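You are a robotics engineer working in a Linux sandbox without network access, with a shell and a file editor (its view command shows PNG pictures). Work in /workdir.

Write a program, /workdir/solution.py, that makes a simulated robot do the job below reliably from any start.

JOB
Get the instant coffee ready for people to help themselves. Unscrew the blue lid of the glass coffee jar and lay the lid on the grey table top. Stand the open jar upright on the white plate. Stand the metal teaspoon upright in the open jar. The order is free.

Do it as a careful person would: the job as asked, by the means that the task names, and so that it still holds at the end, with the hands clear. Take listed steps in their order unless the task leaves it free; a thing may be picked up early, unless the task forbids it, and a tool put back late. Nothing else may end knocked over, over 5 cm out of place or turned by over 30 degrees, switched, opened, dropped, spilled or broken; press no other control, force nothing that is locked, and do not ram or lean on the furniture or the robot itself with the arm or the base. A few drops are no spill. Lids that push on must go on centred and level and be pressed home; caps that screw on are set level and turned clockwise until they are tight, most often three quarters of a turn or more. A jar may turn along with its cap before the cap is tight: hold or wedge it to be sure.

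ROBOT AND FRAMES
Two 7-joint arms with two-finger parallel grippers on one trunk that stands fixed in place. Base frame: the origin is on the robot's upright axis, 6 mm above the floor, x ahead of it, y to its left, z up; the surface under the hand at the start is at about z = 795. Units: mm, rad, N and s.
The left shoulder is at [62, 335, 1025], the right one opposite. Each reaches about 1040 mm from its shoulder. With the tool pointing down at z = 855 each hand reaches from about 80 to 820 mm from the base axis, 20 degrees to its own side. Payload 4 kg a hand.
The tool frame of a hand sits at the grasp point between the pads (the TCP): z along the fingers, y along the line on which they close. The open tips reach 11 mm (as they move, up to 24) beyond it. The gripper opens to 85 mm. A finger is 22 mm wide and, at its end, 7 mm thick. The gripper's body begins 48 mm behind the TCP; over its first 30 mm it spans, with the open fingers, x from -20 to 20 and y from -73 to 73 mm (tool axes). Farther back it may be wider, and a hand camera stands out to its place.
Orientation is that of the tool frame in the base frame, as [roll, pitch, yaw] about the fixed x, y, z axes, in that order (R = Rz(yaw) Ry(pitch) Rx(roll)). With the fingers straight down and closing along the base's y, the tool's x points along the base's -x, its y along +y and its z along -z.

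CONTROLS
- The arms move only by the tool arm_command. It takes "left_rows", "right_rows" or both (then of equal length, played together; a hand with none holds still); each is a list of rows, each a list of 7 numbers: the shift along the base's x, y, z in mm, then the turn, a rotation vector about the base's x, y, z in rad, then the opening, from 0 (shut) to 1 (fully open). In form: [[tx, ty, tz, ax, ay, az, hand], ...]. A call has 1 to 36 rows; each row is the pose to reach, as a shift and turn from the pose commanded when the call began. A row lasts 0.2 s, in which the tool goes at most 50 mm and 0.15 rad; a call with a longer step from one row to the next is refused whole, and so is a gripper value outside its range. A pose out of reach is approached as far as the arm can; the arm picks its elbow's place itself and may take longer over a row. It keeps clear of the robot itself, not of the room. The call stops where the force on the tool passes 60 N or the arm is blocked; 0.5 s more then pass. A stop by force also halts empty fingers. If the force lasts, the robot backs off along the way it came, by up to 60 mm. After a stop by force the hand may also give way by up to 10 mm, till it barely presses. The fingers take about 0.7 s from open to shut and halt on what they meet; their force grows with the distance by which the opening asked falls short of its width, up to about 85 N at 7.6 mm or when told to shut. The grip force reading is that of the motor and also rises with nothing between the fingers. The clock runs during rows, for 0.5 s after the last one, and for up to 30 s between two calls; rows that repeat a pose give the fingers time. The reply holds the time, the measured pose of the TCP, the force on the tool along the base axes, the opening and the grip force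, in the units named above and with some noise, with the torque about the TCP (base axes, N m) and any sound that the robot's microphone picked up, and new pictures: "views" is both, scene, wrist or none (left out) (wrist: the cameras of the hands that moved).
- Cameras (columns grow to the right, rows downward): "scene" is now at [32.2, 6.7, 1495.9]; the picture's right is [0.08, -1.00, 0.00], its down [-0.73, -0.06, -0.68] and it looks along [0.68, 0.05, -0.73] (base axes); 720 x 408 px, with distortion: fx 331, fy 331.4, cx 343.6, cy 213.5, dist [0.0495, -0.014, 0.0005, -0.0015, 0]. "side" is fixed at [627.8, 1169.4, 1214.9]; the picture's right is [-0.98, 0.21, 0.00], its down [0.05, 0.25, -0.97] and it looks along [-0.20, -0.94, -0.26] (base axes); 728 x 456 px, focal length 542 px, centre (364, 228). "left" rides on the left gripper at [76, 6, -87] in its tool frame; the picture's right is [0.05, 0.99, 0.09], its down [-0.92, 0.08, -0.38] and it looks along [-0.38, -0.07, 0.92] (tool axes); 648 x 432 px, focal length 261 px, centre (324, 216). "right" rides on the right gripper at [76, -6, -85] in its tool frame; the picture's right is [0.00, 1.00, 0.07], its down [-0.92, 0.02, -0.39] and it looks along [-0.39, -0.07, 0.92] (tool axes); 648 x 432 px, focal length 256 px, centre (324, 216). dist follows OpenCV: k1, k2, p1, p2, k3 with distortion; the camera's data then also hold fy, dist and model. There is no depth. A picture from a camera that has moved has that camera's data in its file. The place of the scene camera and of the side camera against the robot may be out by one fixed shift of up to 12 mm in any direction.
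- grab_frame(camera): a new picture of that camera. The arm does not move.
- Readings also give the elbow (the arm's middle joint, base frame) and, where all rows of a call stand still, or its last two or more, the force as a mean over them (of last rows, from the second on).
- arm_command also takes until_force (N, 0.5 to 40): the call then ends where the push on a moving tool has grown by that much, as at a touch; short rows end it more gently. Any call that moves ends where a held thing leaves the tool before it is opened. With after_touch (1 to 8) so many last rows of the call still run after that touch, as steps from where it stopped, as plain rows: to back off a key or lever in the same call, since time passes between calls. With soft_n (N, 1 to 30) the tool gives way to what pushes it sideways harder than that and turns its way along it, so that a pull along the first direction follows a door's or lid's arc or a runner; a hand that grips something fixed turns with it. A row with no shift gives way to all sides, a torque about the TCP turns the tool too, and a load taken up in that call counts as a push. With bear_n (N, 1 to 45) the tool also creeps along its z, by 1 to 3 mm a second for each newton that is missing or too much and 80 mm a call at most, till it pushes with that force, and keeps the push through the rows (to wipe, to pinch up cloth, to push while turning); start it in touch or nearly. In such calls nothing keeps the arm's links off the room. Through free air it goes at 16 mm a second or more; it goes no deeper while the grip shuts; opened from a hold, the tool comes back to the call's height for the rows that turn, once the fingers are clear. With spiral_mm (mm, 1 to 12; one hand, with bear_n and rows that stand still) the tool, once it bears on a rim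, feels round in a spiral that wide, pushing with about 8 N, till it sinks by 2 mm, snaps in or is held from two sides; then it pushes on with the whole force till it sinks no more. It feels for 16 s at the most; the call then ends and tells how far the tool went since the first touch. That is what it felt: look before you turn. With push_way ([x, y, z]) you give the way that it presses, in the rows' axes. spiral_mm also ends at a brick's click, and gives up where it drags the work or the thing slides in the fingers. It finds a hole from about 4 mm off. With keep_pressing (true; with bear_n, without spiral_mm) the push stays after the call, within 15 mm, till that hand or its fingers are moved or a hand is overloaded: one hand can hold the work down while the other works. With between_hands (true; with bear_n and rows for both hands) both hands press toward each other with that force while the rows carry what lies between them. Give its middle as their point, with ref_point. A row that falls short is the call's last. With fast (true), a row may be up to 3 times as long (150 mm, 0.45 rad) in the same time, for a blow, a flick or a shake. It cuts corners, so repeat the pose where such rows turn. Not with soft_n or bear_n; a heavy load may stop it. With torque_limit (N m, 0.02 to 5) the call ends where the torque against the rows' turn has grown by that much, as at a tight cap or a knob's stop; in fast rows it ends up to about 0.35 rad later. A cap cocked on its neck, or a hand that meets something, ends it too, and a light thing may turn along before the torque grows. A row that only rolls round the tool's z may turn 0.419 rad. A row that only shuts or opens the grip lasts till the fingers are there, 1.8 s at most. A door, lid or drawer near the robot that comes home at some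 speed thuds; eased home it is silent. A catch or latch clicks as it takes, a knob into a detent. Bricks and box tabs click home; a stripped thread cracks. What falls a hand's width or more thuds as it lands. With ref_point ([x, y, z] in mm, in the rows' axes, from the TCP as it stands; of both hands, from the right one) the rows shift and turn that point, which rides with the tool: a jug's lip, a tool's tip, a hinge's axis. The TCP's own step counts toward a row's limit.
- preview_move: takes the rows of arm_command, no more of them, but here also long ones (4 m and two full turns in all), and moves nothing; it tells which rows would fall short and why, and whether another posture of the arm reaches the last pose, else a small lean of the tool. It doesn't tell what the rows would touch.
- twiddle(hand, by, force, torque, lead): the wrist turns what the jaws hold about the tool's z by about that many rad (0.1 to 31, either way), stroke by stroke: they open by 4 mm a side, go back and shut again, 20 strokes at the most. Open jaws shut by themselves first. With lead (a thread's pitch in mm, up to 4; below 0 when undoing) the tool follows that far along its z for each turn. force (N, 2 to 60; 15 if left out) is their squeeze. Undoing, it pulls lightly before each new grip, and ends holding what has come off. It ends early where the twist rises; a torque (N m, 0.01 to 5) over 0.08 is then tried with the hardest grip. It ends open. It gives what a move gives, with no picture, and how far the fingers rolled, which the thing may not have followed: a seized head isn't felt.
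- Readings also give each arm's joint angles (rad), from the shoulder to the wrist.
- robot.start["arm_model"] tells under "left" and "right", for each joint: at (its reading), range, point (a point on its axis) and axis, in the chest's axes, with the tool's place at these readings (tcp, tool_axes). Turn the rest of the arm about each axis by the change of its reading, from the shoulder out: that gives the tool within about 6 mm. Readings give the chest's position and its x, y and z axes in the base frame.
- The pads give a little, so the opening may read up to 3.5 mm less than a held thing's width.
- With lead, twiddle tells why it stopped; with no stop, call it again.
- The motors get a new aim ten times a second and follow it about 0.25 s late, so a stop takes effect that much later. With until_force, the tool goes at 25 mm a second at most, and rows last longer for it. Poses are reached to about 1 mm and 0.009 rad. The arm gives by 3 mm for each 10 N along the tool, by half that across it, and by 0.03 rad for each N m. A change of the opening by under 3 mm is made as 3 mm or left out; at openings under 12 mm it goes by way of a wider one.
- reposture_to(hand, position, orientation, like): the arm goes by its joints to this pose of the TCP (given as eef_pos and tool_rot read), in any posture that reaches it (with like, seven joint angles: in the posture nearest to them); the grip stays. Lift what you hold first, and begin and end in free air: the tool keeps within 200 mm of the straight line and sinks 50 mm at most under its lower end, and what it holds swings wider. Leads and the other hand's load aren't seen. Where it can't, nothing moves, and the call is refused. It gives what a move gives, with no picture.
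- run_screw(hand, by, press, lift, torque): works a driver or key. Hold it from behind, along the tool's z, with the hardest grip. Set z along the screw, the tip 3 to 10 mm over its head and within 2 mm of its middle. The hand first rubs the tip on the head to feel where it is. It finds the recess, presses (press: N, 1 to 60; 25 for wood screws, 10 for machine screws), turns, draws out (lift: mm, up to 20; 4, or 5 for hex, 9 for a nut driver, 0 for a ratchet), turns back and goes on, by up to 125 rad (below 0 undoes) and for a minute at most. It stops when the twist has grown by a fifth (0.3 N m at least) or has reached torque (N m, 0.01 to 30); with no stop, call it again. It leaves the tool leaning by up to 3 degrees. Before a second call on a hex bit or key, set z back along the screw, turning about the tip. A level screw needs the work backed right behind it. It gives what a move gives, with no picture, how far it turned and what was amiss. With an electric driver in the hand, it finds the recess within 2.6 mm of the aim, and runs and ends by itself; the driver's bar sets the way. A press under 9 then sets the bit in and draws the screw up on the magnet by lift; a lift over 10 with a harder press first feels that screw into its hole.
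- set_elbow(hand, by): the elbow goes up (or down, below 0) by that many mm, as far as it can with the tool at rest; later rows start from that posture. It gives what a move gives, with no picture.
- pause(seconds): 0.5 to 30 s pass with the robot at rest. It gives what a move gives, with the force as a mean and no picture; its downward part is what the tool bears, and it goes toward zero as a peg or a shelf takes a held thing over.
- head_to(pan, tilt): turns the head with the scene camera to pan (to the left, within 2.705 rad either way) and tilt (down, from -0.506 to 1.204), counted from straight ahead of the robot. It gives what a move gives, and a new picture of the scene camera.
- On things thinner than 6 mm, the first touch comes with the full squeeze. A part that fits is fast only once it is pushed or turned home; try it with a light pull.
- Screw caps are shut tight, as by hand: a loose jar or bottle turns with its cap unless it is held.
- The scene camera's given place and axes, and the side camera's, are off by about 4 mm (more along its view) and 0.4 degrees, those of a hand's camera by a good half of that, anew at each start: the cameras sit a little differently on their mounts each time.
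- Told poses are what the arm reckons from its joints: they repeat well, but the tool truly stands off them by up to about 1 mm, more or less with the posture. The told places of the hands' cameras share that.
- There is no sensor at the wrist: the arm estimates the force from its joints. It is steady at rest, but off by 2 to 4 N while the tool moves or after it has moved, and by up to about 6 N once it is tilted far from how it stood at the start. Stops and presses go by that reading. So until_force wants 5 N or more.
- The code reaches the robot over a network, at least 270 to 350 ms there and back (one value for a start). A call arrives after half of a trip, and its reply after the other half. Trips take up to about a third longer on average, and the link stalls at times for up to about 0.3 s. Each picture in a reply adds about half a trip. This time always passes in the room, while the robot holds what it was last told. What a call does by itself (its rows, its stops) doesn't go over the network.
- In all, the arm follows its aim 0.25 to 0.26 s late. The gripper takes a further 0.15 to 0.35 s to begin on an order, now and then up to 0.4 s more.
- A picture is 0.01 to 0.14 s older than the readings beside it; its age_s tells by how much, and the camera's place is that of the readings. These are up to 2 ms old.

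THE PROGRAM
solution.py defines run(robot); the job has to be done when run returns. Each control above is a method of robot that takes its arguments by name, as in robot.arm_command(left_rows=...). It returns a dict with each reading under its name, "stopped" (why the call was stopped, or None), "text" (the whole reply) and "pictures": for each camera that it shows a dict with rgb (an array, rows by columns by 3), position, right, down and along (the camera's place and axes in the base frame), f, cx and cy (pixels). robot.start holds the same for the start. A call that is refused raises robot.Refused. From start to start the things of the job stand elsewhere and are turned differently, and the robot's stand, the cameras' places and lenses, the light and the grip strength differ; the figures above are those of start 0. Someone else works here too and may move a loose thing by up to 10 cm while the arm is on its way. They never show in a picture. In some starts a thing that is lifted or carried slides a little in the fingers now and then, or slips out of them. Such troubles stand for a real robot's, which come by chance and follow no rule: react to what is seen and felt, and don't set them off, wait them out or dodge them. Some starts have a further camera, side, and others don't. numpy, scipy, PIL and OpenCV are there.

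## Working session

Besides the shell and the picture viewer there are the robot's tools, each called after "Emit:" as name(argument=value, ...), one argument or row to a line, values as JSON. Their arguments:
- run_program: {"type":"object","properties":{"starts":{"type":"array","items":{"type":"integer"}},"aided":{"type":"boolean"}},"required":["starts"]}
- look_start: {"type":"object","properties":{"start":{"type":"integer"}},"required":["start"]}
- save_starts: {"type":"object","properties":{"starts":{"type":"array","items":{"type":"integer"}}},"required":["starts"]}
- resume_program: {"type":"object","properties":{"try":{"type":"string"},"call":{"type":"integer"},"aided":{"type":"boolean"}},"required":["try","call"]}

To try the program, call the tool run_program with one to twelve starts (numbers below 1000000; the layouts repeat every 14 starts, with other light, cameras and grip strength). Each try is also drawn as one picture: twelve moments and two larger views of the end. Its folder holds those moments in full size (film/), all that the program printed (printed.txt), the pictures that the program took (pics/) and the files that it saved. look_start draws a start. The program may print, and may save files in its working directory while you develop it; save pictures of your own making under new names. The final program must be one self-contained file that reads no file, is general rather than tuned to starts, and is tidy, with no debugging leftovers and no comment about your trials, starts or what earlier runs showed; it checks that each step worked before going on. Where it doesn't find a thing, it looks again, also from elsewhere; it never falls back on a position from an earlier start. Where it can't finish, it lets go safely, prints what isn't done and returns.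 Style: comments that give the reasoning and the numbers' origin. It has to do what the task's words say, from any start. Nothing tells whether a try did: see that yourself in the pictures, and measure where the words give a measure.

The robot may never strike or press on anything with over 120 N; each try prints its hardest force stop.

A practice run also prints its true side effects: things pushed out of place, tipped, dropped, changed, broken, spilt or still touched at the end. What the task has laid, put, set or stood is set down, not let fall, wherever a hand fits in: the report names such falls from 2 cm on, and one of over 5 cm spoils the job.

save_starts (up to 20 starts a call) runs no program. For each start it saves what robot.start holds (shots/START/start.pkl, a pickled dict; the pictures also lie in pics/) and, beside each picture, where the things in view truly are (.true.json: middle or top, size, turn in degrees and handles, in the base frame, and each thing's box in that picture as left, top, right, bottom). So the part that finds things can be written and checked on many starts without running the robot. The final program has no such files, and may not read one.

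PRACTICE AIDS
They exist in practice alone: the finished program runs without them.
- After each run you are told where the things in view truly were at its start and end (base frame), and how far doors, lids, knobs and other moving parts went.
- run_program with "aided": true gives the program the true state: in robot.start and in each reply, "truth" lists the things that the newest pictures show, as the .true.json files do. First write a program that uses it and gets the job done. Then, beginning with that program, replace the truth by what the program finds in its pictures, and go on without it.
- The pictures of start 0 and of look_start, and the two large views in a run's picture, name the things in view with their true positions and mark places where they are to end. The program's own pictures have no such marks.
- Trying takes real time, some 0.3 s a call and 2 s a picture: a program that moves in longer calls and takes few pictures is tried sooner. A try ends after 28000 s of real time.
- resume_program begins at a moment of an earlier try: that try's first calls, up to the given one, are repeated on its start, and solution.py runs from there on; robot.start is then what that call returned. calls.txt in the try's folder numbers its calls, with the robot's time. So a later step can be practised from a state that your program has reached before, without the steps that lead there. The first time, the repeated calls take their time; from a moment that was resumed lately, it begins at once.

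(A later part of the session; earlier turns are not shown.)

View /tmp/a.png

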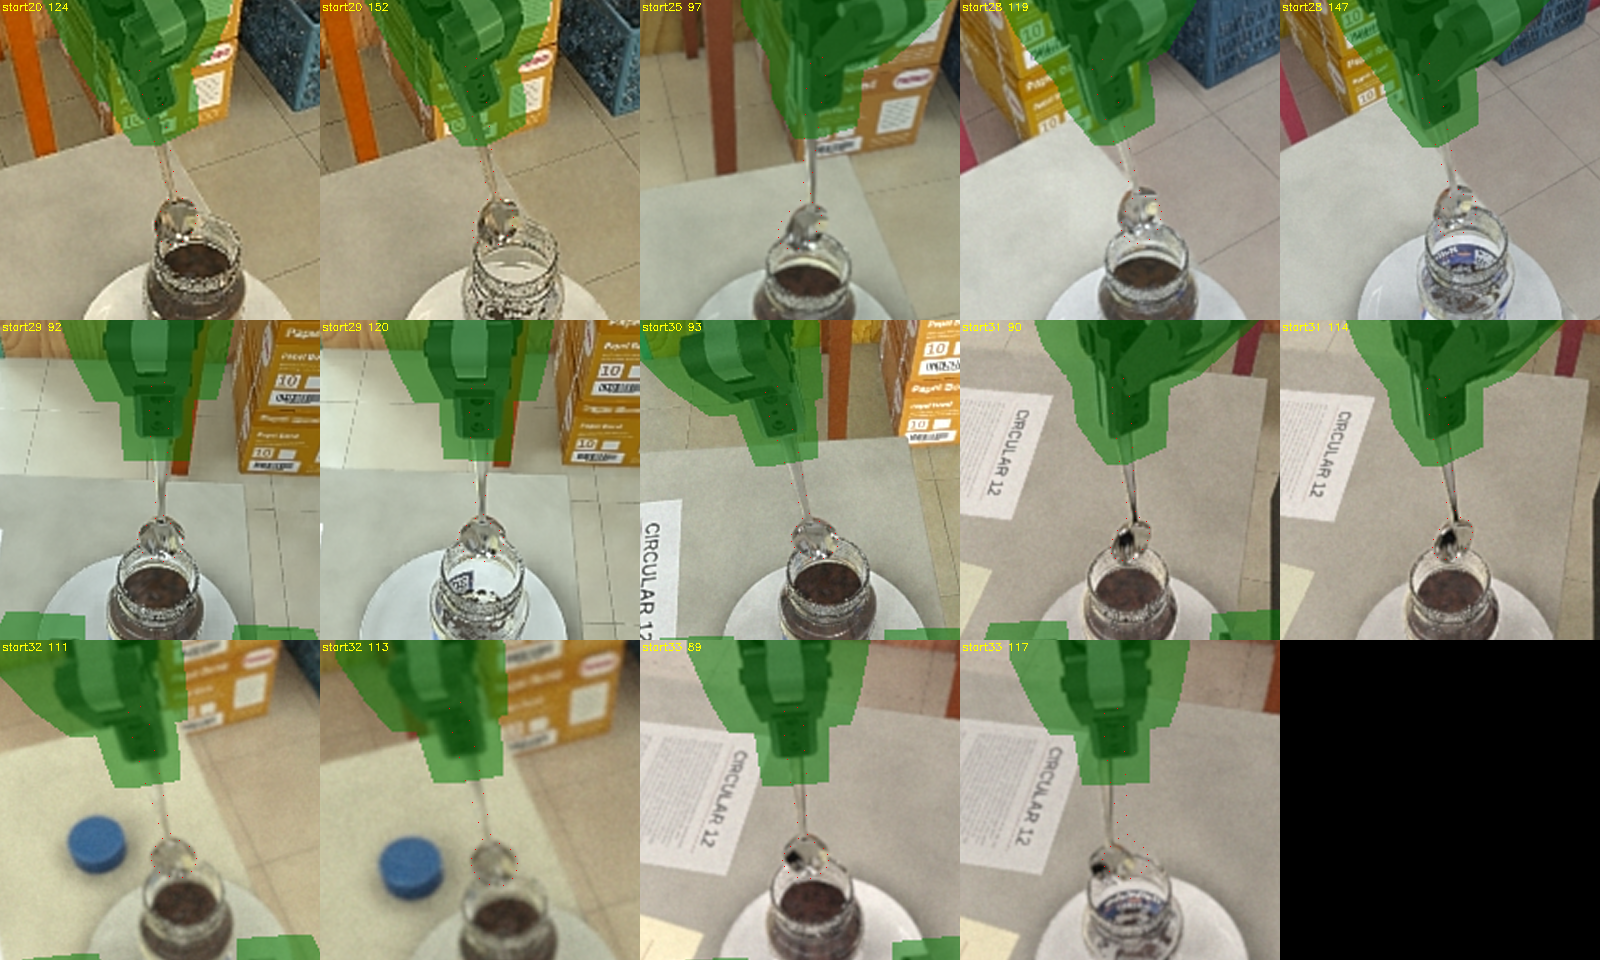

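```bash
cd /workdir && cat src/p1_geometry.py && cat ed.py && cat mk.sh && cat dev/wrap.py
```

```text
"""Open the coffee jar, lay its lid on the table, stand it on the plate and stand the spoon in it.

The program works in rounds: it surveys the table, does the first step that is still missing and
surveys again. A thing that was moved or has slipped away is thus simply found anew.

  Jar:   one hand holds it by its waist from the side, the other unscrews the lid from above and
         lays it on bare table top; then the first hand carries the jar low over to the plate.
  Spoon: it is shorter than the jar is deep, so it can be set down in there only by fingers that
         point along it. One hand picks it off the table and offers the handle to the other.

Lengths are in mm, forces in N, angles in rad. A pose is a 4 x 4 matrix in the base frame.
"""
import functools
import itertools
import warnings

import cv2
import numpy as np
from scipy import ndimage
from scipy.spatial import cKDTree
from scipy.spatial.transform import Rotation

warnings.filterwarnings("ignore", category=RuntimeWarning)  # NaN stands for "not seen" throughout

# Sizes of the things, as measured on them. Fits and grips allow for a few percent either way.
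JAR_PROFILE = ((34, 3), (38, 10), (38.5, 38), (35, 60), (38.5, 88), (38.5, 110))  # the coffee's (radius, height)
JAR_RADIUS, JAR_HEIGHT, JAR_FLOOR = 40, 163, 7
WAIST_HEIGHT = 65
LID_RADIUS, LID_HEIGHT, LID_SEAT = 32.5, 26, 141  # seat: the lid's lower edge over the jar's foot
PLATE_RADIUS, PLATE_HEIGHT, PLATE_FLOOR, PLATE_WELL = 100, 20, 6, 60
WELL_PLAY = 22  # the jar's foot is 26 mm smaller than the plate's flat well; 4 go to seeing
MUG_RADIUS, MUG_HEIGHT, MUG_HANDLE = 39, 95, 38
TABLE_DEPTH, TABLE_WIDTH = 600, 1200
TABLE_GUESS = 795  # the top's height as the task gives it; the survey measures it
SPOON_LENGTH, SPOON_NECK = 140, 94
SPOON_SHAPE = np.array([  # from the handle's end: distance, half width, height over the table
    (0, 2.5, 2), (5, 4.8, 3), (50, 3.9, 8), (85, 2.2, 13), (94, 3.5, 11), (100, 9.5, 11),
    (107, 13, 11), (116, 14.5, 11), (126, 13, 11), (134, 9, 11), (140, 2, 11)])

UP = np.array([0.0, 0.0, 1.0])
SIDE = {"left": 1, "right": -1}
OTHER = {"left": "right", "right": "left"}
FULL_OPENING = 85


# ---------------------------------------------------------------------------------------------
# Geometry and the robot's body
# ---------------------------------------------------------------------------------------------

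def unit(vector):
    return np.asarray(vector, float) / np.linalg.norm(vector, axis=-1, keepdims=True)


def heading(angle):
    return np.array([np.cos(angle), np.sin(angle), 0.0])


def bearing(vector):
    return np.arctan2(vector[1], vector[0])


def wrap(angle):
    return (angle + np.pi) % (2 * np.pi) - np.pi


def apart(a, b):
    """Distance as seen from above."""
    return np.linalg.norm(np.asarray(a)[..., :2] - np.asarray(b)[..., :2], axis=-1)


def make_pose(position, z, x):
    """The pose with this z axis whose x axis comes nearest to the one given."""
    z = unit(z)
    x = unit(x - z * np.dot(x, z))
    pose = np.eye(4)
    pose[:3] = np.column_stack([x, np.cross(z, x), z, position])
    return pose


def shift(vector):
    pose = np.eye(4)
    pose[:3, 3] = vector
    return pose


def turn(vector, centre=(0, 0, 0)):
    """A turn by a rotation vector about a point."""
    pose = np.eye(4)
    pose[:3, :3] = cv2.Rodrigues(np.asarray(vector, float))[0]
    pose[:3, 3] = centre - pose[:3, :3] @ centre
    return pose


def turn_between(start, end):
    return Rotation.from_matrix(end[:3, :3] @ start[:3, :3].T).as_rotvec()


def placed(pose, points):
    return np.asarray(points) @ pose[:3, :3].T + pose[:3, 3]


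def grid(xs, ys, zs=0.0):
    """All combinations of the coordinates, as an array (x, y[, z], 3)."""
    points = np.stack(np.meshgrid(xs, ys, zs, indexing="ij"), -1).astype(float)
    return points if np.ndim(zs) else points[:, :, 0]


def rings(profile, count=12):
    """Points round the z axis for each (radius, height)."""
    angles = np.arange(count) * 2 * np.pi / count
    return np.array([(r * np.cos(a), r * np.sin(a), z) for r, z in profile for a in angles])


def tube(start, end, radius):
    """Points on a cylinder, close enough together to measure clearances by them."""
    axis = end - start
    heights = np.linspace(0, np.linalg.norm(axis), 8)
    across = np.eye(3)[np.argmin(np.abs(axis))]
    return placed(make_pose(start, axis, across), rings([(radius, z) for z in heights], 8))


def tip_reach(opening):
    """How far the tips stand beyond the TCP: on their 57 mm links, 11 mm open and 24 mm shut."""
    return np.sqrt(57 ** 2 - (opening / 2 - 5) ** 2) - 32.5


@functools.cache
def hand_parts(opening):
    """The hand as convex clouds of points in its tool frame, the two fingers first."""
    span, tip, inner = np.linspace, tip_reach(opening), opening / 2
    finger = grid([-11, 11], [inner, inner + 14], span(tip - 40, tip, 3)).reshape(-1, 3)
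    links = np.vstack([grid([-20, 20], [inner, inner + 22], tip - 42),
                       grid([-20, 20], [inner / 2 + 5, max(inner + 32, 50)], -55),
                       grid([-20, 20], [10, 66], -85)]).reshape(-1, 3)
    camera = grid(span(63, 98, 3), [-13, 13], span(-115, -80, 3))
    vision_module = grid(span(33, 80, 3), span(-45, 45, 4), [-165, -130])
    plug = grid([-56, -32], [-14, 14], span(-120, -80, 3))
    palm = grid([-20, 20], span(-38, 38, 3), [-78, -48])
    body = rings([(38, -78), (38, -115)] + [(46, z) for z in span(-150, -350, 6)])
    mirror = (1, -1, 1)
    parts = [finger, finger * mirror, links, links * mirror, palm, plug, body, camera, vision_module]
    return [part.reshape(-1, 3) for part in parts]


class Arm:
    """Kinematics of one arm. Its joint axes run z, y, z, y, z, y, z when all read zero."""

    def __init__(self, start, hand):
        model = start["arm_model"][hand]
        chest = shift(start["chest position"])
        chest[:3, :3] = np.transpose(start["chest axes"])
        self.readings = np.array(model["at"])
        self.points = placed(chest, model["point"])
        self.axes = unit(model["axis"] @ chest[:3, :3].T)
        self.tool = chest @ make_pose(model["tcp"], model["tool_axes"][2], model["tool_axes"][0])
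        # Near the end of a joint's range, rows make the arm swing its elbow about.
        self.low, self.high = (np.array(model["range"]) + (0.18, -0.18)).T
        self.low[3] = 0.35  # nor can it follow rows with a straight elbow

        joints, self.zero_tool = self.chain(np.zeros(7))
        self.signs = np.sign([axis[1 if i % 2 else 2] for i, (_, axis) in enumerate(joints)])
        heights = [joints[i][0][2] for i in (1, 3, 5)] + [self.zero_tool[2, 3]]
        self.shoulder = np.append(joints[0][0][:2], heights[0])
        self.upper, self.fore, self.hand = np.diff(heights)

    def chain(self, angles):
        """Each joint's point and axis, and the tool's pose."""
        motion, joints = np.eye(4), []
        for point, axis, change in zip(self.points, self.axes, angles - self.readings):
            joints.append((placed(motion, point), motion[:3, :3] @ axis))
            motion = motion @ turn(axis * change, point)
        return joints, motion @ self.tool

    def solve(self, pose, coming_from=None, any_roll=False):
        """Joint angles that reach the pose with the elbow on top, or None. Of the wrist's two ways
        to bend, rows keep the one that the arm comes from; else the less twisted is tried first."""
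        if pose is None:
            return None
        wrist = pose[:3, 3] - self.hand * pose[:3, 2] - self.shoulder
        cosine = (wrist @ wrist - self.upper ** 2 - self.fore ** 2) / (2 * self.upper * self.fore)
        if abs(cosine) > 1:
            return None
        swing, bend = bearing(wrist), np.arccos(cosine)
        lean = np.arccos(unit(wrist)[2]) - np.arctan2(self.fore * np.sin(bend), self.upper + self.fore * cosine)
        forearm = turn((0, 0, swing)) @ turn((0, lean + bend, 0))
        rest = forearm[:3, :3].T @ pose[:3, :3] @ self.zero_tool[:3, :3].T
        if rest[2, 2] > np.cos(0.3):  # with a straight wrist, small moves need large turns
            return None
        sign = 1 if rest[0, 2] >= 0 else -1
        for flip in (sign, -sign) if coming_from is None else (np.sign(coming_from[5] * self.signs[5]),):
            angles = self.signs * np.array([
                swing, lean, 0, bend, bearing(flip * rest[:, 2]), flip * np.arccos(rest[2, 2]),
                np.arctan2(flip * rest[2, 1], -flip * rest[2, 0])])
            if np.all(((self.low < angles) & (angles < self.high))[:6 if any_roll else 7]):
                return angles
        return None

    def follow(self, poses, angles=None):
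        """The postures in which rows take the arm through the poses, or None if they cannot."""
        postures = []
        for pose in poses:
            before, angles = angles, self.solve(pose, angles)
            if angles is None or before is not None and np.abs(angles - before).max() > 1.5:
                return None
            postures.append(angles)
        return postures

    def parts(self, angles, on_tool):
        """What rides on the tool, the forearm and the upper arm, as clouds in the base frame."""
        joints, tool = self.chain(angles)
        elbow, wrist = joints[3][0], joints[5][0]
        beyond = 45 * unit(wrist - elbow)  # the joints' housings stand out past their axes
        return ([placed(tool, part) for part in on_tool]
                + [tube(elbow - beyond, wrist + beyond, 52), tube(self.shoulder, elbow, 62)])
def sub(p,*pairs):
    s=open('/workdir/'+p).read()
    for a,b in zip(pairs[::2],pairs[1::2]):
        assert s.count(a)==1,(s.count(a),a); s=s.replace(a,b)
    open('/workdir/'+p,'w').write(s)
def block(p,a,b,new):
    s=open('/workdir/'+p).read(); i=s.index(a); j=s.index(b,i+1) if b else len(s)
    open('/workdir/'+p,'w').write(s[:i]+new+s[j:])
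#!/bin/sh
cd /workdir; cat src/p[0-9]*.py dev/wrap.py > solution.py; python -m py_compile solution.py


# ======================= development wrapper (not part of the final program) =======================
import pickle, time, traceback
np.set_printoptions(precision=1, suppress=True, linewidth=250, legacy='1.25')
_LOG = open('log.txt', 'w') if not globals().get('OFFLINE') else None
_TRUTH = {}
def _fmt(x):
    if isinstance(x, (float, np.floating)): return '%.2f' % x
    if isinstance(x, (list, tuple)): return '(' + ' '.join(map(_fmt, x)) + ')'
    return str(x)
def _err(scene, name):
    t = _TRUTH.get({'jar': 'coffee jar', 'plate': 'side plate', 'spoon': 'teaspoon'}.get(name, name)); v = getattr(scene, name)
    if v is None: return name + ' None'
    p = v[:3, 3] if v.ndim == 2 else v
    if not t: return f'{name} {p}' + (' yaw %.0f' % np.degrees(bearing(v[:, 0])) if v.ndim == 2 else '')
    return f"{name} {p} err {p - np.array(t['centre'][:2] + [t['foot_top_z'][0]])}" + (' dyaw %.0f' % np.degrees(wrap(bearing(v[:, 0]) - np.radians(t['yaw']))) if v.ndim == 2 else '')
def note(*a):
    if a[0] == 'survey': a = ('SURVEY z', a[1].table, *[_err(a[1], n) + ';' for n in ('jar', 'lid', 'plate', 'spoon', 'mug')])
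    if a[0] == 'close_in': a = ('CLOSE', _err(a[2], a[1]))
    print(' '.join(map(_fmt, a)), file=_LOG, flush=True)
class _Spy:
    def __init__(s, r): s.r = r; s.start = r.start; s.Refused = r.Refused; s.n = 0; s.rec = [('start', {}, s.pack(r.start))]; s.see(r.start)
    def pack(s, o):
        o = dict(o); o['pictures'] = {k: dict(v, rgb=cv2.imencode('.png', v['rgb'])[1].tobytes()) for k, v in (o.get('pictures') or {}).items()}; return o
    def see(s, o):
        for t in o.get('truth') or []:
            old = _TRUTH.get(t['name']); _TRUTH[t['name']] = t
            if 'centre' in t and old and (np.abs(np.subtract(t['centre'], old['centre'])).max() > 2 or abs(t.get('tilt', 0) - old.get('tilt', 0)) > 2): note('   TRUTH', t['name'], t['centre'], t.get('yaw'), t.get('tilt'))
    def __getattr__(s, name):
        def f(**k):
            s.n += 1
            try: o = getattr(s.r, name)(**k)
            except s.r.Refused as e:
                note(f'#{s.n}', name, 'REFUSED', str(e)[:200]); s.rec.append((name, k, str(e))); raise
            s.rec.append((name, k, s.pack(o)))
            h = k.get('hand') or ('left' if 'left_rows' in k else 'right'); who = '/'.join(x.name for x in traceback.extract_stack()[-5:-1] if x.name not in ('call', 'run', '_real_run'))
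            if 'time_s' in o:
                note(f'#{s.n} t{o["time_s"]:.0f}', who, h[0].upper(), np.array(o[h + '_eef_pos']), 'F', np.array(o[h + '_ft_force']), 'w', o[h + '_grip_width'], o[h + '_grasp_force'], 'q', np.array(o[h + '_joint angles']), 'STOP ' + o['stopped'][:150] if o['stopped'] else '', *[f'{x}={o[x]}' for x in o if 'sound' in x or 'hear' in x])
            else: note(f'#{s.n}', name, k)
            s.see(o)
            return o
        return f
_real_run = run
def run(robot):
    spy = _Spy(robot); t0 = time.time(); c0 = time.process_time()
    try: _real_run(spy)
    finally:
        pickle.dump(spy.rec, open('rec.pkl', 'wb')); print('calls', spy.n, 'real %.0f cpu %.0f' % (time.time() - t0, time.process_time() - c0))
```

```bash
cd /workdir && cat src/p2_vision.py
```

```text
# ---------------------------------------------------------------------------------------------
# Seeing. There is no depth, so each finder proposes places in space and asks the pictures.
# ---------------------------------------------------------------------------------------------

AREA = grid(np.arange(170, 1000, 2.0), np.arange(-740, 740, 2.0))  # all that the arms reach


def cell_of(place):
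    return np.unravel_index(np.argmin(apart(AREA, place)), AREA.shape[:2])


def around(place):
    """The cells of AREA where a thing last seen at this place can be: it may be moved by 100 mm."""
    return apart(AREA, place) < 125


def local_contrast(image, reach):
    """The range of an image's values within so many pixels."""
    steps = itertools.product(range(-reach, reach + 1), repeat=2)
    return np.ptp([np.roll(image, step, (0, 1)) for step in steps], axis=0)


class View:
    """A picture with its camera. Its colour maps are NaN where a screen hides the room."""

    def __init__(self, picture, screens=(), correction=0.0):
        self.origin = np.array(picture["position"]) + correction
        self.axes = np.array([picture[name] for name in ("right", "down", "along")])
        self.focal = np.array([picture["f"], picture.get("fy", picture["f"])])
        self.centre = np.array([picture["cx"], picture["cy"]]) - 0.5
        self.distortion = picture.get("dist")

        rgb = cv2.GaussianBlur(picture["rgb"].astype(np.float32), (0, 0), 0.6) + 8  # 8 calms the blacks
        rgb[self.covered(screens, rgb.shape[:2])] = np.nan
        # Table, floor and paper fill most of any picture and are all but neutral, so dividing
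        # by the medians takes out both colour cast and exposure.
        rgb /= np.nanmedian(rgb / rgb.mean(-1, keepdims=True), axis=(0, 1)) * np.nanmedian(rgb)
        red, green, blue = np.moveaxis(rgb, -1, 0)
        self.light, self.grey = np.log(rgb), np.log(rgb.mean(-1))
        self.blue = np.clip(8 * (0.88 - np.maximum(red, green) / blue), 0, 1)
        self.green = np.clip(8 * (0.88 - np.maximum(red, blue) / green), 0, 1)
        dark = np.clip(5 * (0.75 - rgb.mean(-1)), 0, 1)
        self.coffee_or_label = np.maximum(dark, self.blue) * (1 - self.green)
        self.busy = np.clip(8 * (local_contrast(self.grey, 2) - 0.15), 0, 1)

    def covered(self, screens, shape):
        """The pixels behind convex clouds of points, with a margin of 5."""
        mask = np.zeros(shape, np.uint8)
        for screen in screens:
            pixels = self.project(screen)
            pixels = pixels[np.isfinite(pixels[:, 0])].astype(np.int32)
            if len(pixels) > 2:
                cv2.fillConvexPoly(mask, cv2.convexHull(pixels), 1)
        return cv2.dilate(mask, np.ones((11, 11))) > 0

    def hide(self, screens):
        """Blank tall things out of the grey map, in which flat things are looked for."""
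        self.grey[self.covered(screens, self.grey.shape)] = np.nan

    def project(self, points):
        """Pixel coordinates; NaN for points that are not well in front of the lens."""
        local = (points - self.origin) @ self.axes.T
        xy = local[..., :2] / np.where(local[..., 2:] > 10, local[..., 2:], np.nan)
        if self.distortion is not None:
            # The polynomial holds only inside the picture; its skew terms stay under a pixel.
            k1, k2 = self.distortion[:2]
            square = np.minimum((xy * xy).sum(-1, keepdims=True), 3)
            xy = xy * (1 + square * (k1 + square * k2))
        return (xy * self.focal + self.centre).astype(np.float32)

    def at(self, image, points, nudge=0.0):
        """What one of the colour maps shows at points in space, optionally some pixels aside."""
        pixels = np.nan_to_num(self.project(points) + np.float32(nudge), nan=-9)
        values = cv2.remap(image, pixels.reshape(len(pixels), -1, 2), None, cv2.INTER_LINEAR,
                           borderValue=(np.nan,) * 3)
        return values.reshape(pixels.shape[:-1] + image.shape[2:])


def search(score, start, spans, step):
    """The point within the spans (x, y, z) that scores best, coarsely and then finely."""
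    best, spans = np.array(start, float), np.array(spans, float)
    for _ in range(2):
        points = best + grid(*(np.arange(-s, s + step / 2, step) for s in spans)).reshape(-1, 3)
        scores = np.nan_to_num(score(points))
        best, spans, step = points[np.argmax(scores)], np.minimum(spans, step), step / 4
    return best, scores.max()


def camera_error(pictures_and_tools):
    """By how much a hand's camera is off its told place (tool axes), from its own open fingers.

    The jar leaves the fingers 5 mm a side, and the told place alone may be out by nearly that.
    """
    steps = np.linspace(0, 1, 8)[:, None]
    edges = (((10, 43.5, 10), (10, 48, 10), (0.6, 0, 0.6)),  # a pad's outline: from, to, outward
             ((7, 42.5, 11), (-7, 42.5, 11), (0, -0.9, 0)),
             ((-11, 42.5, 6), (-11, 42.5, -12), (0, -0.9, 0)))
    finger = np.vstack([np.hstack([a + steps * np.subtract(b, a), np.tile(out, (8, 1))]) for a, b, out in edges])
    outline, outward = np.hsplit(np.vstack([finger, finger * (1, -1, 1, 1, -1, 1)]), 2)
    views = [(View(picture), tool) for picture, tool in pictures_and_tools]

    def dark_on_light(errors):
        points = outline - errors[:, None]
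        rises = [view.at(view.grey, placed(tool, points + outward))
                 - view.at(view.grey, placed(tool, points - outward)) for view, tool in views]
        return np.nanmean(rises, axis=(0, 2))

    error, contrast = search(dark_on_light, (0, 0, 0), (9, 9, 9), 1.0)
    return error if contrast > 0.25 else np.zeros(3)


def table_height(views, guess):
    """The height at which the print on the papers coincides in the pictures."""
    def agreement(height):
        layers = [view.at(view.grey, AREA[20:-40, 80:-80] + height * UP) for view in views]
        details = [np.nan_to_num(np.clip(cv2.GaussianBlur(a, (0, 0), 1) - cv2.GaussianBlur(a, (0, 0), 3), -.05, .05))
                   for a in layers]
        return sum(np.sum(a * b) for a, b in itertools.combinations(details, 2))

    rough = max(guess + np.arange(-40, 41, 4.0), key=agreement)
    return max(rough + np.arange(-3, 3.1, 0.5), key=agreement) - 2  # the sheets are 0 to 4 mm thick


def silhouette(view, profile, foot):
    """Up to 120 points round the outline of a round thing, from its foot, with outward normals in pixels."""
    surface = rings(profile, 48)
    pixels = view.project(surface + foot)
    corners = cv2.convexHull(pixels, returnPoints=False)[:, 0]
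    corners = np.append(corners, corners[0])
    sides = np.diff(pixels[corners], axis=0)
    along = np.append(0, np.cumsum(np.linalg.norm(sides, axis=1)))
    marks = np.arange(0, along[-1] - 1, max(3, along[-1] / 120))
    points = np.column_stack([np.interp(marks, along, c) for c in surface[corners].T])
    radii, heights = np.transpose(profile)
    points[:, :2] = unit(points[:, :2]) * np.interp(points[:, 2:], heights, radii)  # a hull spans a waist
    return points, unit(sides[:, ::-1] * (1, -1))[np.searchsorted(along, marks, "right") - 1]


def fit_outline(views, colour, profile, foot, stages):
    """Move a round thing, by stages of (spans, step), to where its colour ends at its outline and
    lighter ground begins. Gives its foot and a score."""
    def score(feet):
        values = []
        for view, points, outward in outlines:
            def drop(image, reach):
                inside, outside = (view.at(image, feet[:, None] + points, n * outward) for n in (-reach, reach))
                return inside - outside

            lighter = np.maximum(-drop(view.light, 1).min(-1), 0)
            shade = getattr(view, colour)
            values.append(lighter / (lighter + 0.4) + 0.3 * (drop(shade, 1) + drop(shade, 4)))
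        # An outline that is partly hidden must not win by what little shows of it.
        return np.nansum(np.hstack(values), 1) / np.maximum(np.isfinite(np.hstack(values)).sum(1), fullest)

    for spans, step in stages:
        outlines = []
        for view in views:
            if np.isfinite(view.project(rings(profile, 48) + foot)).all():
                points, normals = silhouette(view, profile, foot)
                # The two samples lie one search step apart, so that no edge falls between the trials.
                pixels = 0.6 * step * view.focal[0] / np.linalg.norm(points.mean(0) + foot - view.origin)
                outlines.append((view, points, normals * max(1.2, pixels)))
        if not outlines:
            return foot, 0.0
        fullest = 0.9 * max(len(points) for _, points, _ in outlines)
        foot, best = search(score, foot, spans, step)
    return foot, best


def disc_mean(image, radius):
    kernel = cv2.getStructuringElement(cv2.MORPH_ELLIPSE, (2 * int(radius) + 1,) * 2).astype(np.float32)
    return cv2.filter2D(image, -1, kernel / kernel.sum())


def peaks(scores, count, gap):
    """Cells of the highest local maxima that lie at least the gap apart."""
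    tops = np.argwhere((scores == ndimage.maximum_filter(scores, 2 * gap + 1)) & (scores > 0.02))
    return [tuple(cell) for cell in tops[np.argsort(-scores[tuple(tops.T)])[:count]]]


def columns(views, colour, where, base, heights, radius, vote=np.nanmin):
    """Likely feet, each with a score, of an upright thing of that colour and radius.

    By default a point in space counts only if every view that sees it shows the colour there,
    which leaves out whatever stands on the floor beyond the table.
    """
    points = AREA[::2, ::2] + base * UP
    filled = np.zeros(points.shape[:2], np.float32)
    for height in heights:
        seen = np.array([view.at(getattr(view, colour), points + height * UP) for view in views])
        filled += np.where(np.isfinite(seen).sum(0) >= min(2, len(views)), vote(seen, 0), 0) / len(heights)
    scores = 4 / 3 * (disc_mean(filled, radius / 4) - disc_mean(filled, radius / 2))  # disc less ring
    return [(points[cell], scores[cell]) for cell in peaks(scores * where[::2, ::2], 4, 12)]


def find_lid(views, where, bases):
    """The middle of the lid's lower edge, if that is at about one of the given heights; else None."""
    profile = ((LID_RADIUS, 0), (LID_RADIUS - 1, LID_HEIGHT - 2), (LID_RADIUS - 3, LID_HEIGHT))
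    leeway = 12 if len(views) > 1 else 0  # one view alone cannot tell height from size
    # Lying, it is behind the jar in some views, so they need not all agree.
    found = [one for base in bases
             for one in columns(views, "blue", where, base, [LID_HEIGHT / 2], LID_RADIUS, np.nanmean)]
    foot, filled = max(found, key=lambda one: one[1], default=(None, 0))
    if filled < 0.4:
        return None
    foot, outline = fit_outline(views, "blue", profile, foot, [((12, 12, leeway), 3.0), ((2, 2, leeway / 6), 2.0)])
    note("lid", foot, outline, filled)
    return foot if outline > 0.55 else None


FOOT_SEARCH = (((66, 66, 0), 6.0), ((10, 10, 0), 2.0))  # along one line of sight, a column is 60 mm out


def find_jar(views, where, base):
    """The jar's foot, or None. Open or shut, it is a column of dark coffee and blue label."""
    fits = []
    for foot, filled in columns(views, "coffee_or_label", where, base, (20, 45, 70, 95), JAR_RADIUS):
        foot, outline = fit_outline(views, "coffee_or_label", JAR_PROFILE, foot, FOOT_SEARCH)
        note("jar", foot, outline, filled)
        if where[cell_of(foot)] and outline > 0.45 and filled > 0.15:
            fits.append((outline, foot))
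    return max(fits, key=lambda fit: fit[0], default=(0, None))[1]


def find_clear_jar(views, where, base):
    """Where its coffee is too loose to make it dark, the jar is still a column full of small contrasts."""
    found = columns(views, "busy", where, base, (20, 50, 80, 110, 140), JAR_RADIUS)
    note("clear", found[:2])
    return next((foot for foot, score in found if score > 0.33), None)


def find_mug(views, where, table):
    """The green mug's pose, x toward its handle, or None."""
    profile = ((MUG_RADIUS, 2), (MUG_RADIUS, MUG_HEIGHT))
    handle = grid(MUG_RADIUS + np.arange(10, MUG_HANDLE, 6), [0], np.arange(20, 85, 8)).reshape(-1, 3)
    # From above only its white inside shows, so here the views need not all agree.
    for foot, score in columns(views, "green", where, table, (5, 20, 35), MUG_RADIUS, np.nanmean):
        note("mug", foot, score)
        if score > 0.1:
            foot, _ = fit_outline(views, "green", profile, foot, FOOT_SEARCH)
            poses = [shift(foot) @ turn(angle * UP) for angle in np.radians(np.arange(0, 360, 10))]
            points = np.array([placed(pose, handle) for pose in poses])
            return poses[np.argmax(np.nansum(np.nanmin([view.at(view.green, points) for view in views], 0), 1))]
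    return None


def edge_field(view, points):
    """Edges on a level grid of points, as complex numbers that turn twice as fast as the edge's
    normal. Light on dark and dark on light then count alike, print and grain cancel out, and any
    edge that stands well out of the grain has the same weight."""
    light = view.at(view.grey, points)
    slope = cv2.Sobel(light, -1, 0, 1, scale=1 / 8) + 1j * cv2.Sobel(light, -1, 1, 0, scale=1 / 8)
    grain = max(0.015, 3 * np.nanquantile(np.abs(slope), 0.4))  # most of any picture is plain
    return slope ** 2 / (np.abs(slope) ** 2 + grain ** 2)


def along_outline(field, outline):
    """For each cell: how well the edges follow a closed outline (in cells) centred there, and
    which share of that outline is in sight."""
    sides = np.roll(outline, -1, axis=0) - outline
    normals = sides[:, 1] - 1j * sides[:, 0]
    half = int(np.abs(outline).max()) + 2
    cells = tuple(np.round(outline + sides / 2 + half).astype(int).T)
    pattern, weight = np.zeros((2 * half + 1,) * 2, np.complex64), np.zeros((2 * half + 1,) * 2, np.float32)
    np.add.at(pattern, cells, normals ** 2 / np.abs(normals))
    np.add.at(weight, cells, np.abs(normals))

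    def correlate(image, kernel):
        return cv2.filter2D(np.nan_to_num(image).astype(np.float32), -1, kernel / weight.sum(),
                            borderType=cv2.BORDER_CONSTANT)

    return (correlate(field.real, pattern.real) + correlate(field.imag, pattern.imag),
            correlate(np.isfinite(field), weight))


def find_plate(views, where, table):
    """The plate's foot, or None. It may look as grey as the table, but its rim always shows."""
    fields = [edge_field(view, AREA + (table + PLATE_HEIGHT) * UP) for view in views]
    best = np.zeros(AREA.shape[:2])
    for radius in PLATE_RADIUS + np.arange(-6, 7, 2):
        match, seen = np.sum([along_outline(field, rings([(radius / 2, 0)], 300)[:, :2]) for field in fields], 0)
        best = np.maximum(best, where * match / np.maximum(seen, 0.55 + 0.2 * len(views)))  # a short arc is no proof
    note("rim", AREA.reshape(-1, 3)[np.argmax(best)], best.max())
    return AREA.reshape(-1, 3)[np.argmax(best)] + table * UP if best.max() > 0.45 else None


def flat_edges(views, table):
    """The edge field of what lies in the table's plane; all else falls elsewhere in each view."""
    fields = np.array([edge_field(view, AREA + (table + 1) * UP) for view in views])
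    return ndimage.gaussian_filter(np.nanmedian(fields.real, 0) + 1j * np.nanmedian(fields.imag, 0), 1)


def find_table_top(views, head_view, table, known_point):
    """For each cell of AREA, how far it lies inside the table's outline (below 0: outside)."""
    field = flat_edges(views, table)
    strength = np.abs(field)
    # The floor's joints can coincide in two views, so an edge counts only as much as every view
    # shows it nearby: within 4 mm, or within 16 mm for the head's camera.
    for view, size in [(view, 5) for view in views] + [(head_view, 17)]:
        own = ndimage.gaussian_filter(edge_field(view, AREA + table * UP).real, 1)
        along, across = (ndimage.maximum_filter(np.nan_to_num(sign * own, nan=1), size) for sign in (1, -1))
        strength = np.minimum(strength, np.where(field.real > 0, along, across))
    edge = strength > 0.1
    places, directions = AREA[edge], (strength * field / np.abs(field))[edge]
    offsets = np.arange(-1300, 1300, 4)

    def two_sides(angle, width, counted):
        """Strength and middle of the best two long lines, that far apart, across a direction."""
        weights = counted * np.maximum(0, (directions * np.exp(-2j * angle)).real)
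        lines = np.histogram(places @ heading(angle), len(offsets), (offsets[0] - 2, offsets[-1] + 2), weights=weights)[0]
        lines = ndimage.uniform_filter(lines, 3) - ndimage.median_filter(lines, 13)  # print is no line
        pairs = (np.roll(lines, width // 8) + np.roll(lines, -width // 8))
        pairs *= np.abs(offsets - known_point @ heading(angle)) < width / 2
        return pairs.max(), offsets[np.argmax(pairs)]

    def rectangle(angle):
        long_sides, ahead = two_sides(angle, TABLE_DEPTH, 1)
        between = np.abs(places @ heading(angle) - ahead) < TABLE_DEPTH / 2
        short_sides, aside = two_sides(angle + np.pi / 2, TABLE_WIDTH, between)
        return long_sides + short_sides, angle, ahead, aside

    _, angle, ahead, aside = max(rectangle(angle) for angle in np.radians(np.arange(-25, 25, 0.25)))
    note("table", np.degrees(angle), ahead * heading(angle) + aside * heading(angle + np.pi / 2))
    return np.minimum(TABLE_DEPTH / 2 - np.abs(AREA @ heading(angle) - ahead),
                      TABLE_WIDTH / 2 - np.abs(AREA @ heading(angle + np.pi / 2) - aside))


def plain_room(field, on_table):
    """For each cell of AREA, the distance to the nearest edge of a sheet, print or thing."""
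    marks, _ = ndimage.label(np.abs(field) > 0.17, np.ones((3, 3)))
    marked = (marks > 0) & (np.bincount(marks.ravel())[marks] > 40)  # smaller ones are scratches
    return 2 * ndimage.distance_transform_edt(np.pad(on_table & np.isfinite(field) & ~marked, 1))[1:-1, 1:-1]


def spoon_outline():
    """Points round the spoon and their outward normals. The spoon's frame has its origin on the
    table under its middle, x toward the bowl and z up."""
    along = np.concatenate([[0.1, 2], np.arange(5, 94, 5.0), np.arange(94, 137, 2.5), [138.5, 139.9]])
    half, height = (np.interp(along, SPOON_SHAPE[:, 0], SPOON_SHAPE[:, i]) for i in (1, 2))
    side = np.column_stack([along - SPOON_LENGTH / 2, half, height])
    points = np.vstack([side, side[::-1] * (1, -1, 1)])
    return points, unit(np.cross(UP, np.roll(points, -1, 0) - np.roll(points, 1, 0)))


def fit_spoon(views, guess):
    """Refine a spoon's pose. The score is high where the picture changes across the outline but
    neither beside it nor, as print does, along it; and that on both sides of handle and bowl."""
    outline, normals = spoon_outline()
    quarter = 2 * (outline[:, 0] > SPOON_NECK - SPOON_LENGTH / 2) + (outline[:, 1] > 0)

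    def pose(change):  # a unit moves the outline across itself by about 1 mm at most
        return guess @ shift((2 * change[0], change[1], 0)) @ turn(UP * change[2] / 60)

    def edginess(changes):
        poses = np.array([pose(change) for change in changes])
        turns = poses[:, :3, :3].transpose(0, 2, 1)
        points, outward = outline @ turns + poses[:, None, :3, 3], normals @ turns
        offsets, scores = (2 * np.cross(guess[:3, 2], outward) - outward, -outward, outward, 3 * outward), []
        for view in views:
            reach = max(1.0, 1.1 * np.linalg.norm(guess[:3, 3] - view.origin) / view.focal[0])
            jumps = np.abs(np.diff([view.at(view.grey, points + reach * offset) for offset in offsets], axis=0))
            along, across, beside = jumps / (jumps + 0.3)
            scores.append(across - np.maximum(beside, 0.7 * along))
        scores = np.nan_to_num(np.nanmean(scores, 0))
        quarters = np.array([scores[:, quarter == k].mean(1) for k in range(4)])
        return 0.7 * quarters.mean(0) + 0.3 * quarters.min(0)

    change, score = search(edginess, (0, 0, 0), (6, 6, 6), 1.5)
    return pose(change), score


def find_spoons(views, where, ground):
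    """Likely poses of the spoon with their scores, the best first. Ground is what it would lie on,
    as a point for each cell of AREA.

    It mirrors the room, so it has no colour of its own, only sharp contrasts inside its outline.
    """
    contrasts = [local_contrast(view.at(view.grey, ground + 8 * UP), 1) for view in views]
    glitter = np.nan_to_num(np.clip(2.5 * np.nanmedian(contrasts, 0) - 0.2, 0, 1), nan=0.15).astype(np.float32)

    angles = np.radians(np.arange(0, 360, 6))
    matches = []
    for angle in angles:
        cells = np.round(placed(turn(angle * UP), spoon_outline()[0])[:, 1::-1] / 2 + 45).astype(np.int32)
        distance = ndimage.distance_transform_edt(cv2.fillPoly(np.ones((91, 91), np.uint8), [cells], 0))
        inside, outside = distance == 0, (distance > 2.5) & (distance < 8)
        matches.append(cv2.filter2D(glitter, -1, inside / inside.sum() - 1.3 * outside / outside.sum()))

    best, found = np.max(matches, 0), []
    for cell in peaks(best * where, 8, 20):
        angle = angles[np.argmax([match[cell] for match in matches])]
        guesses = [shift(ground[cell]) @ turn((angle + flip) * UP) for flip in (0, np.pi)]
        pose, outline = max((fit_spoon(views, guess) for guess in guesses), key=lambda fit: fit[1])
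        found.append((pose, outline * best[cell]))
    found.sort(key=lambda fit: -fit[1])
    note("spoons", [(pose[:2, 3], np.degrees(bearing(pose[:, 0])), 10 * score) for pose, score in found[:3]])
    return found
```

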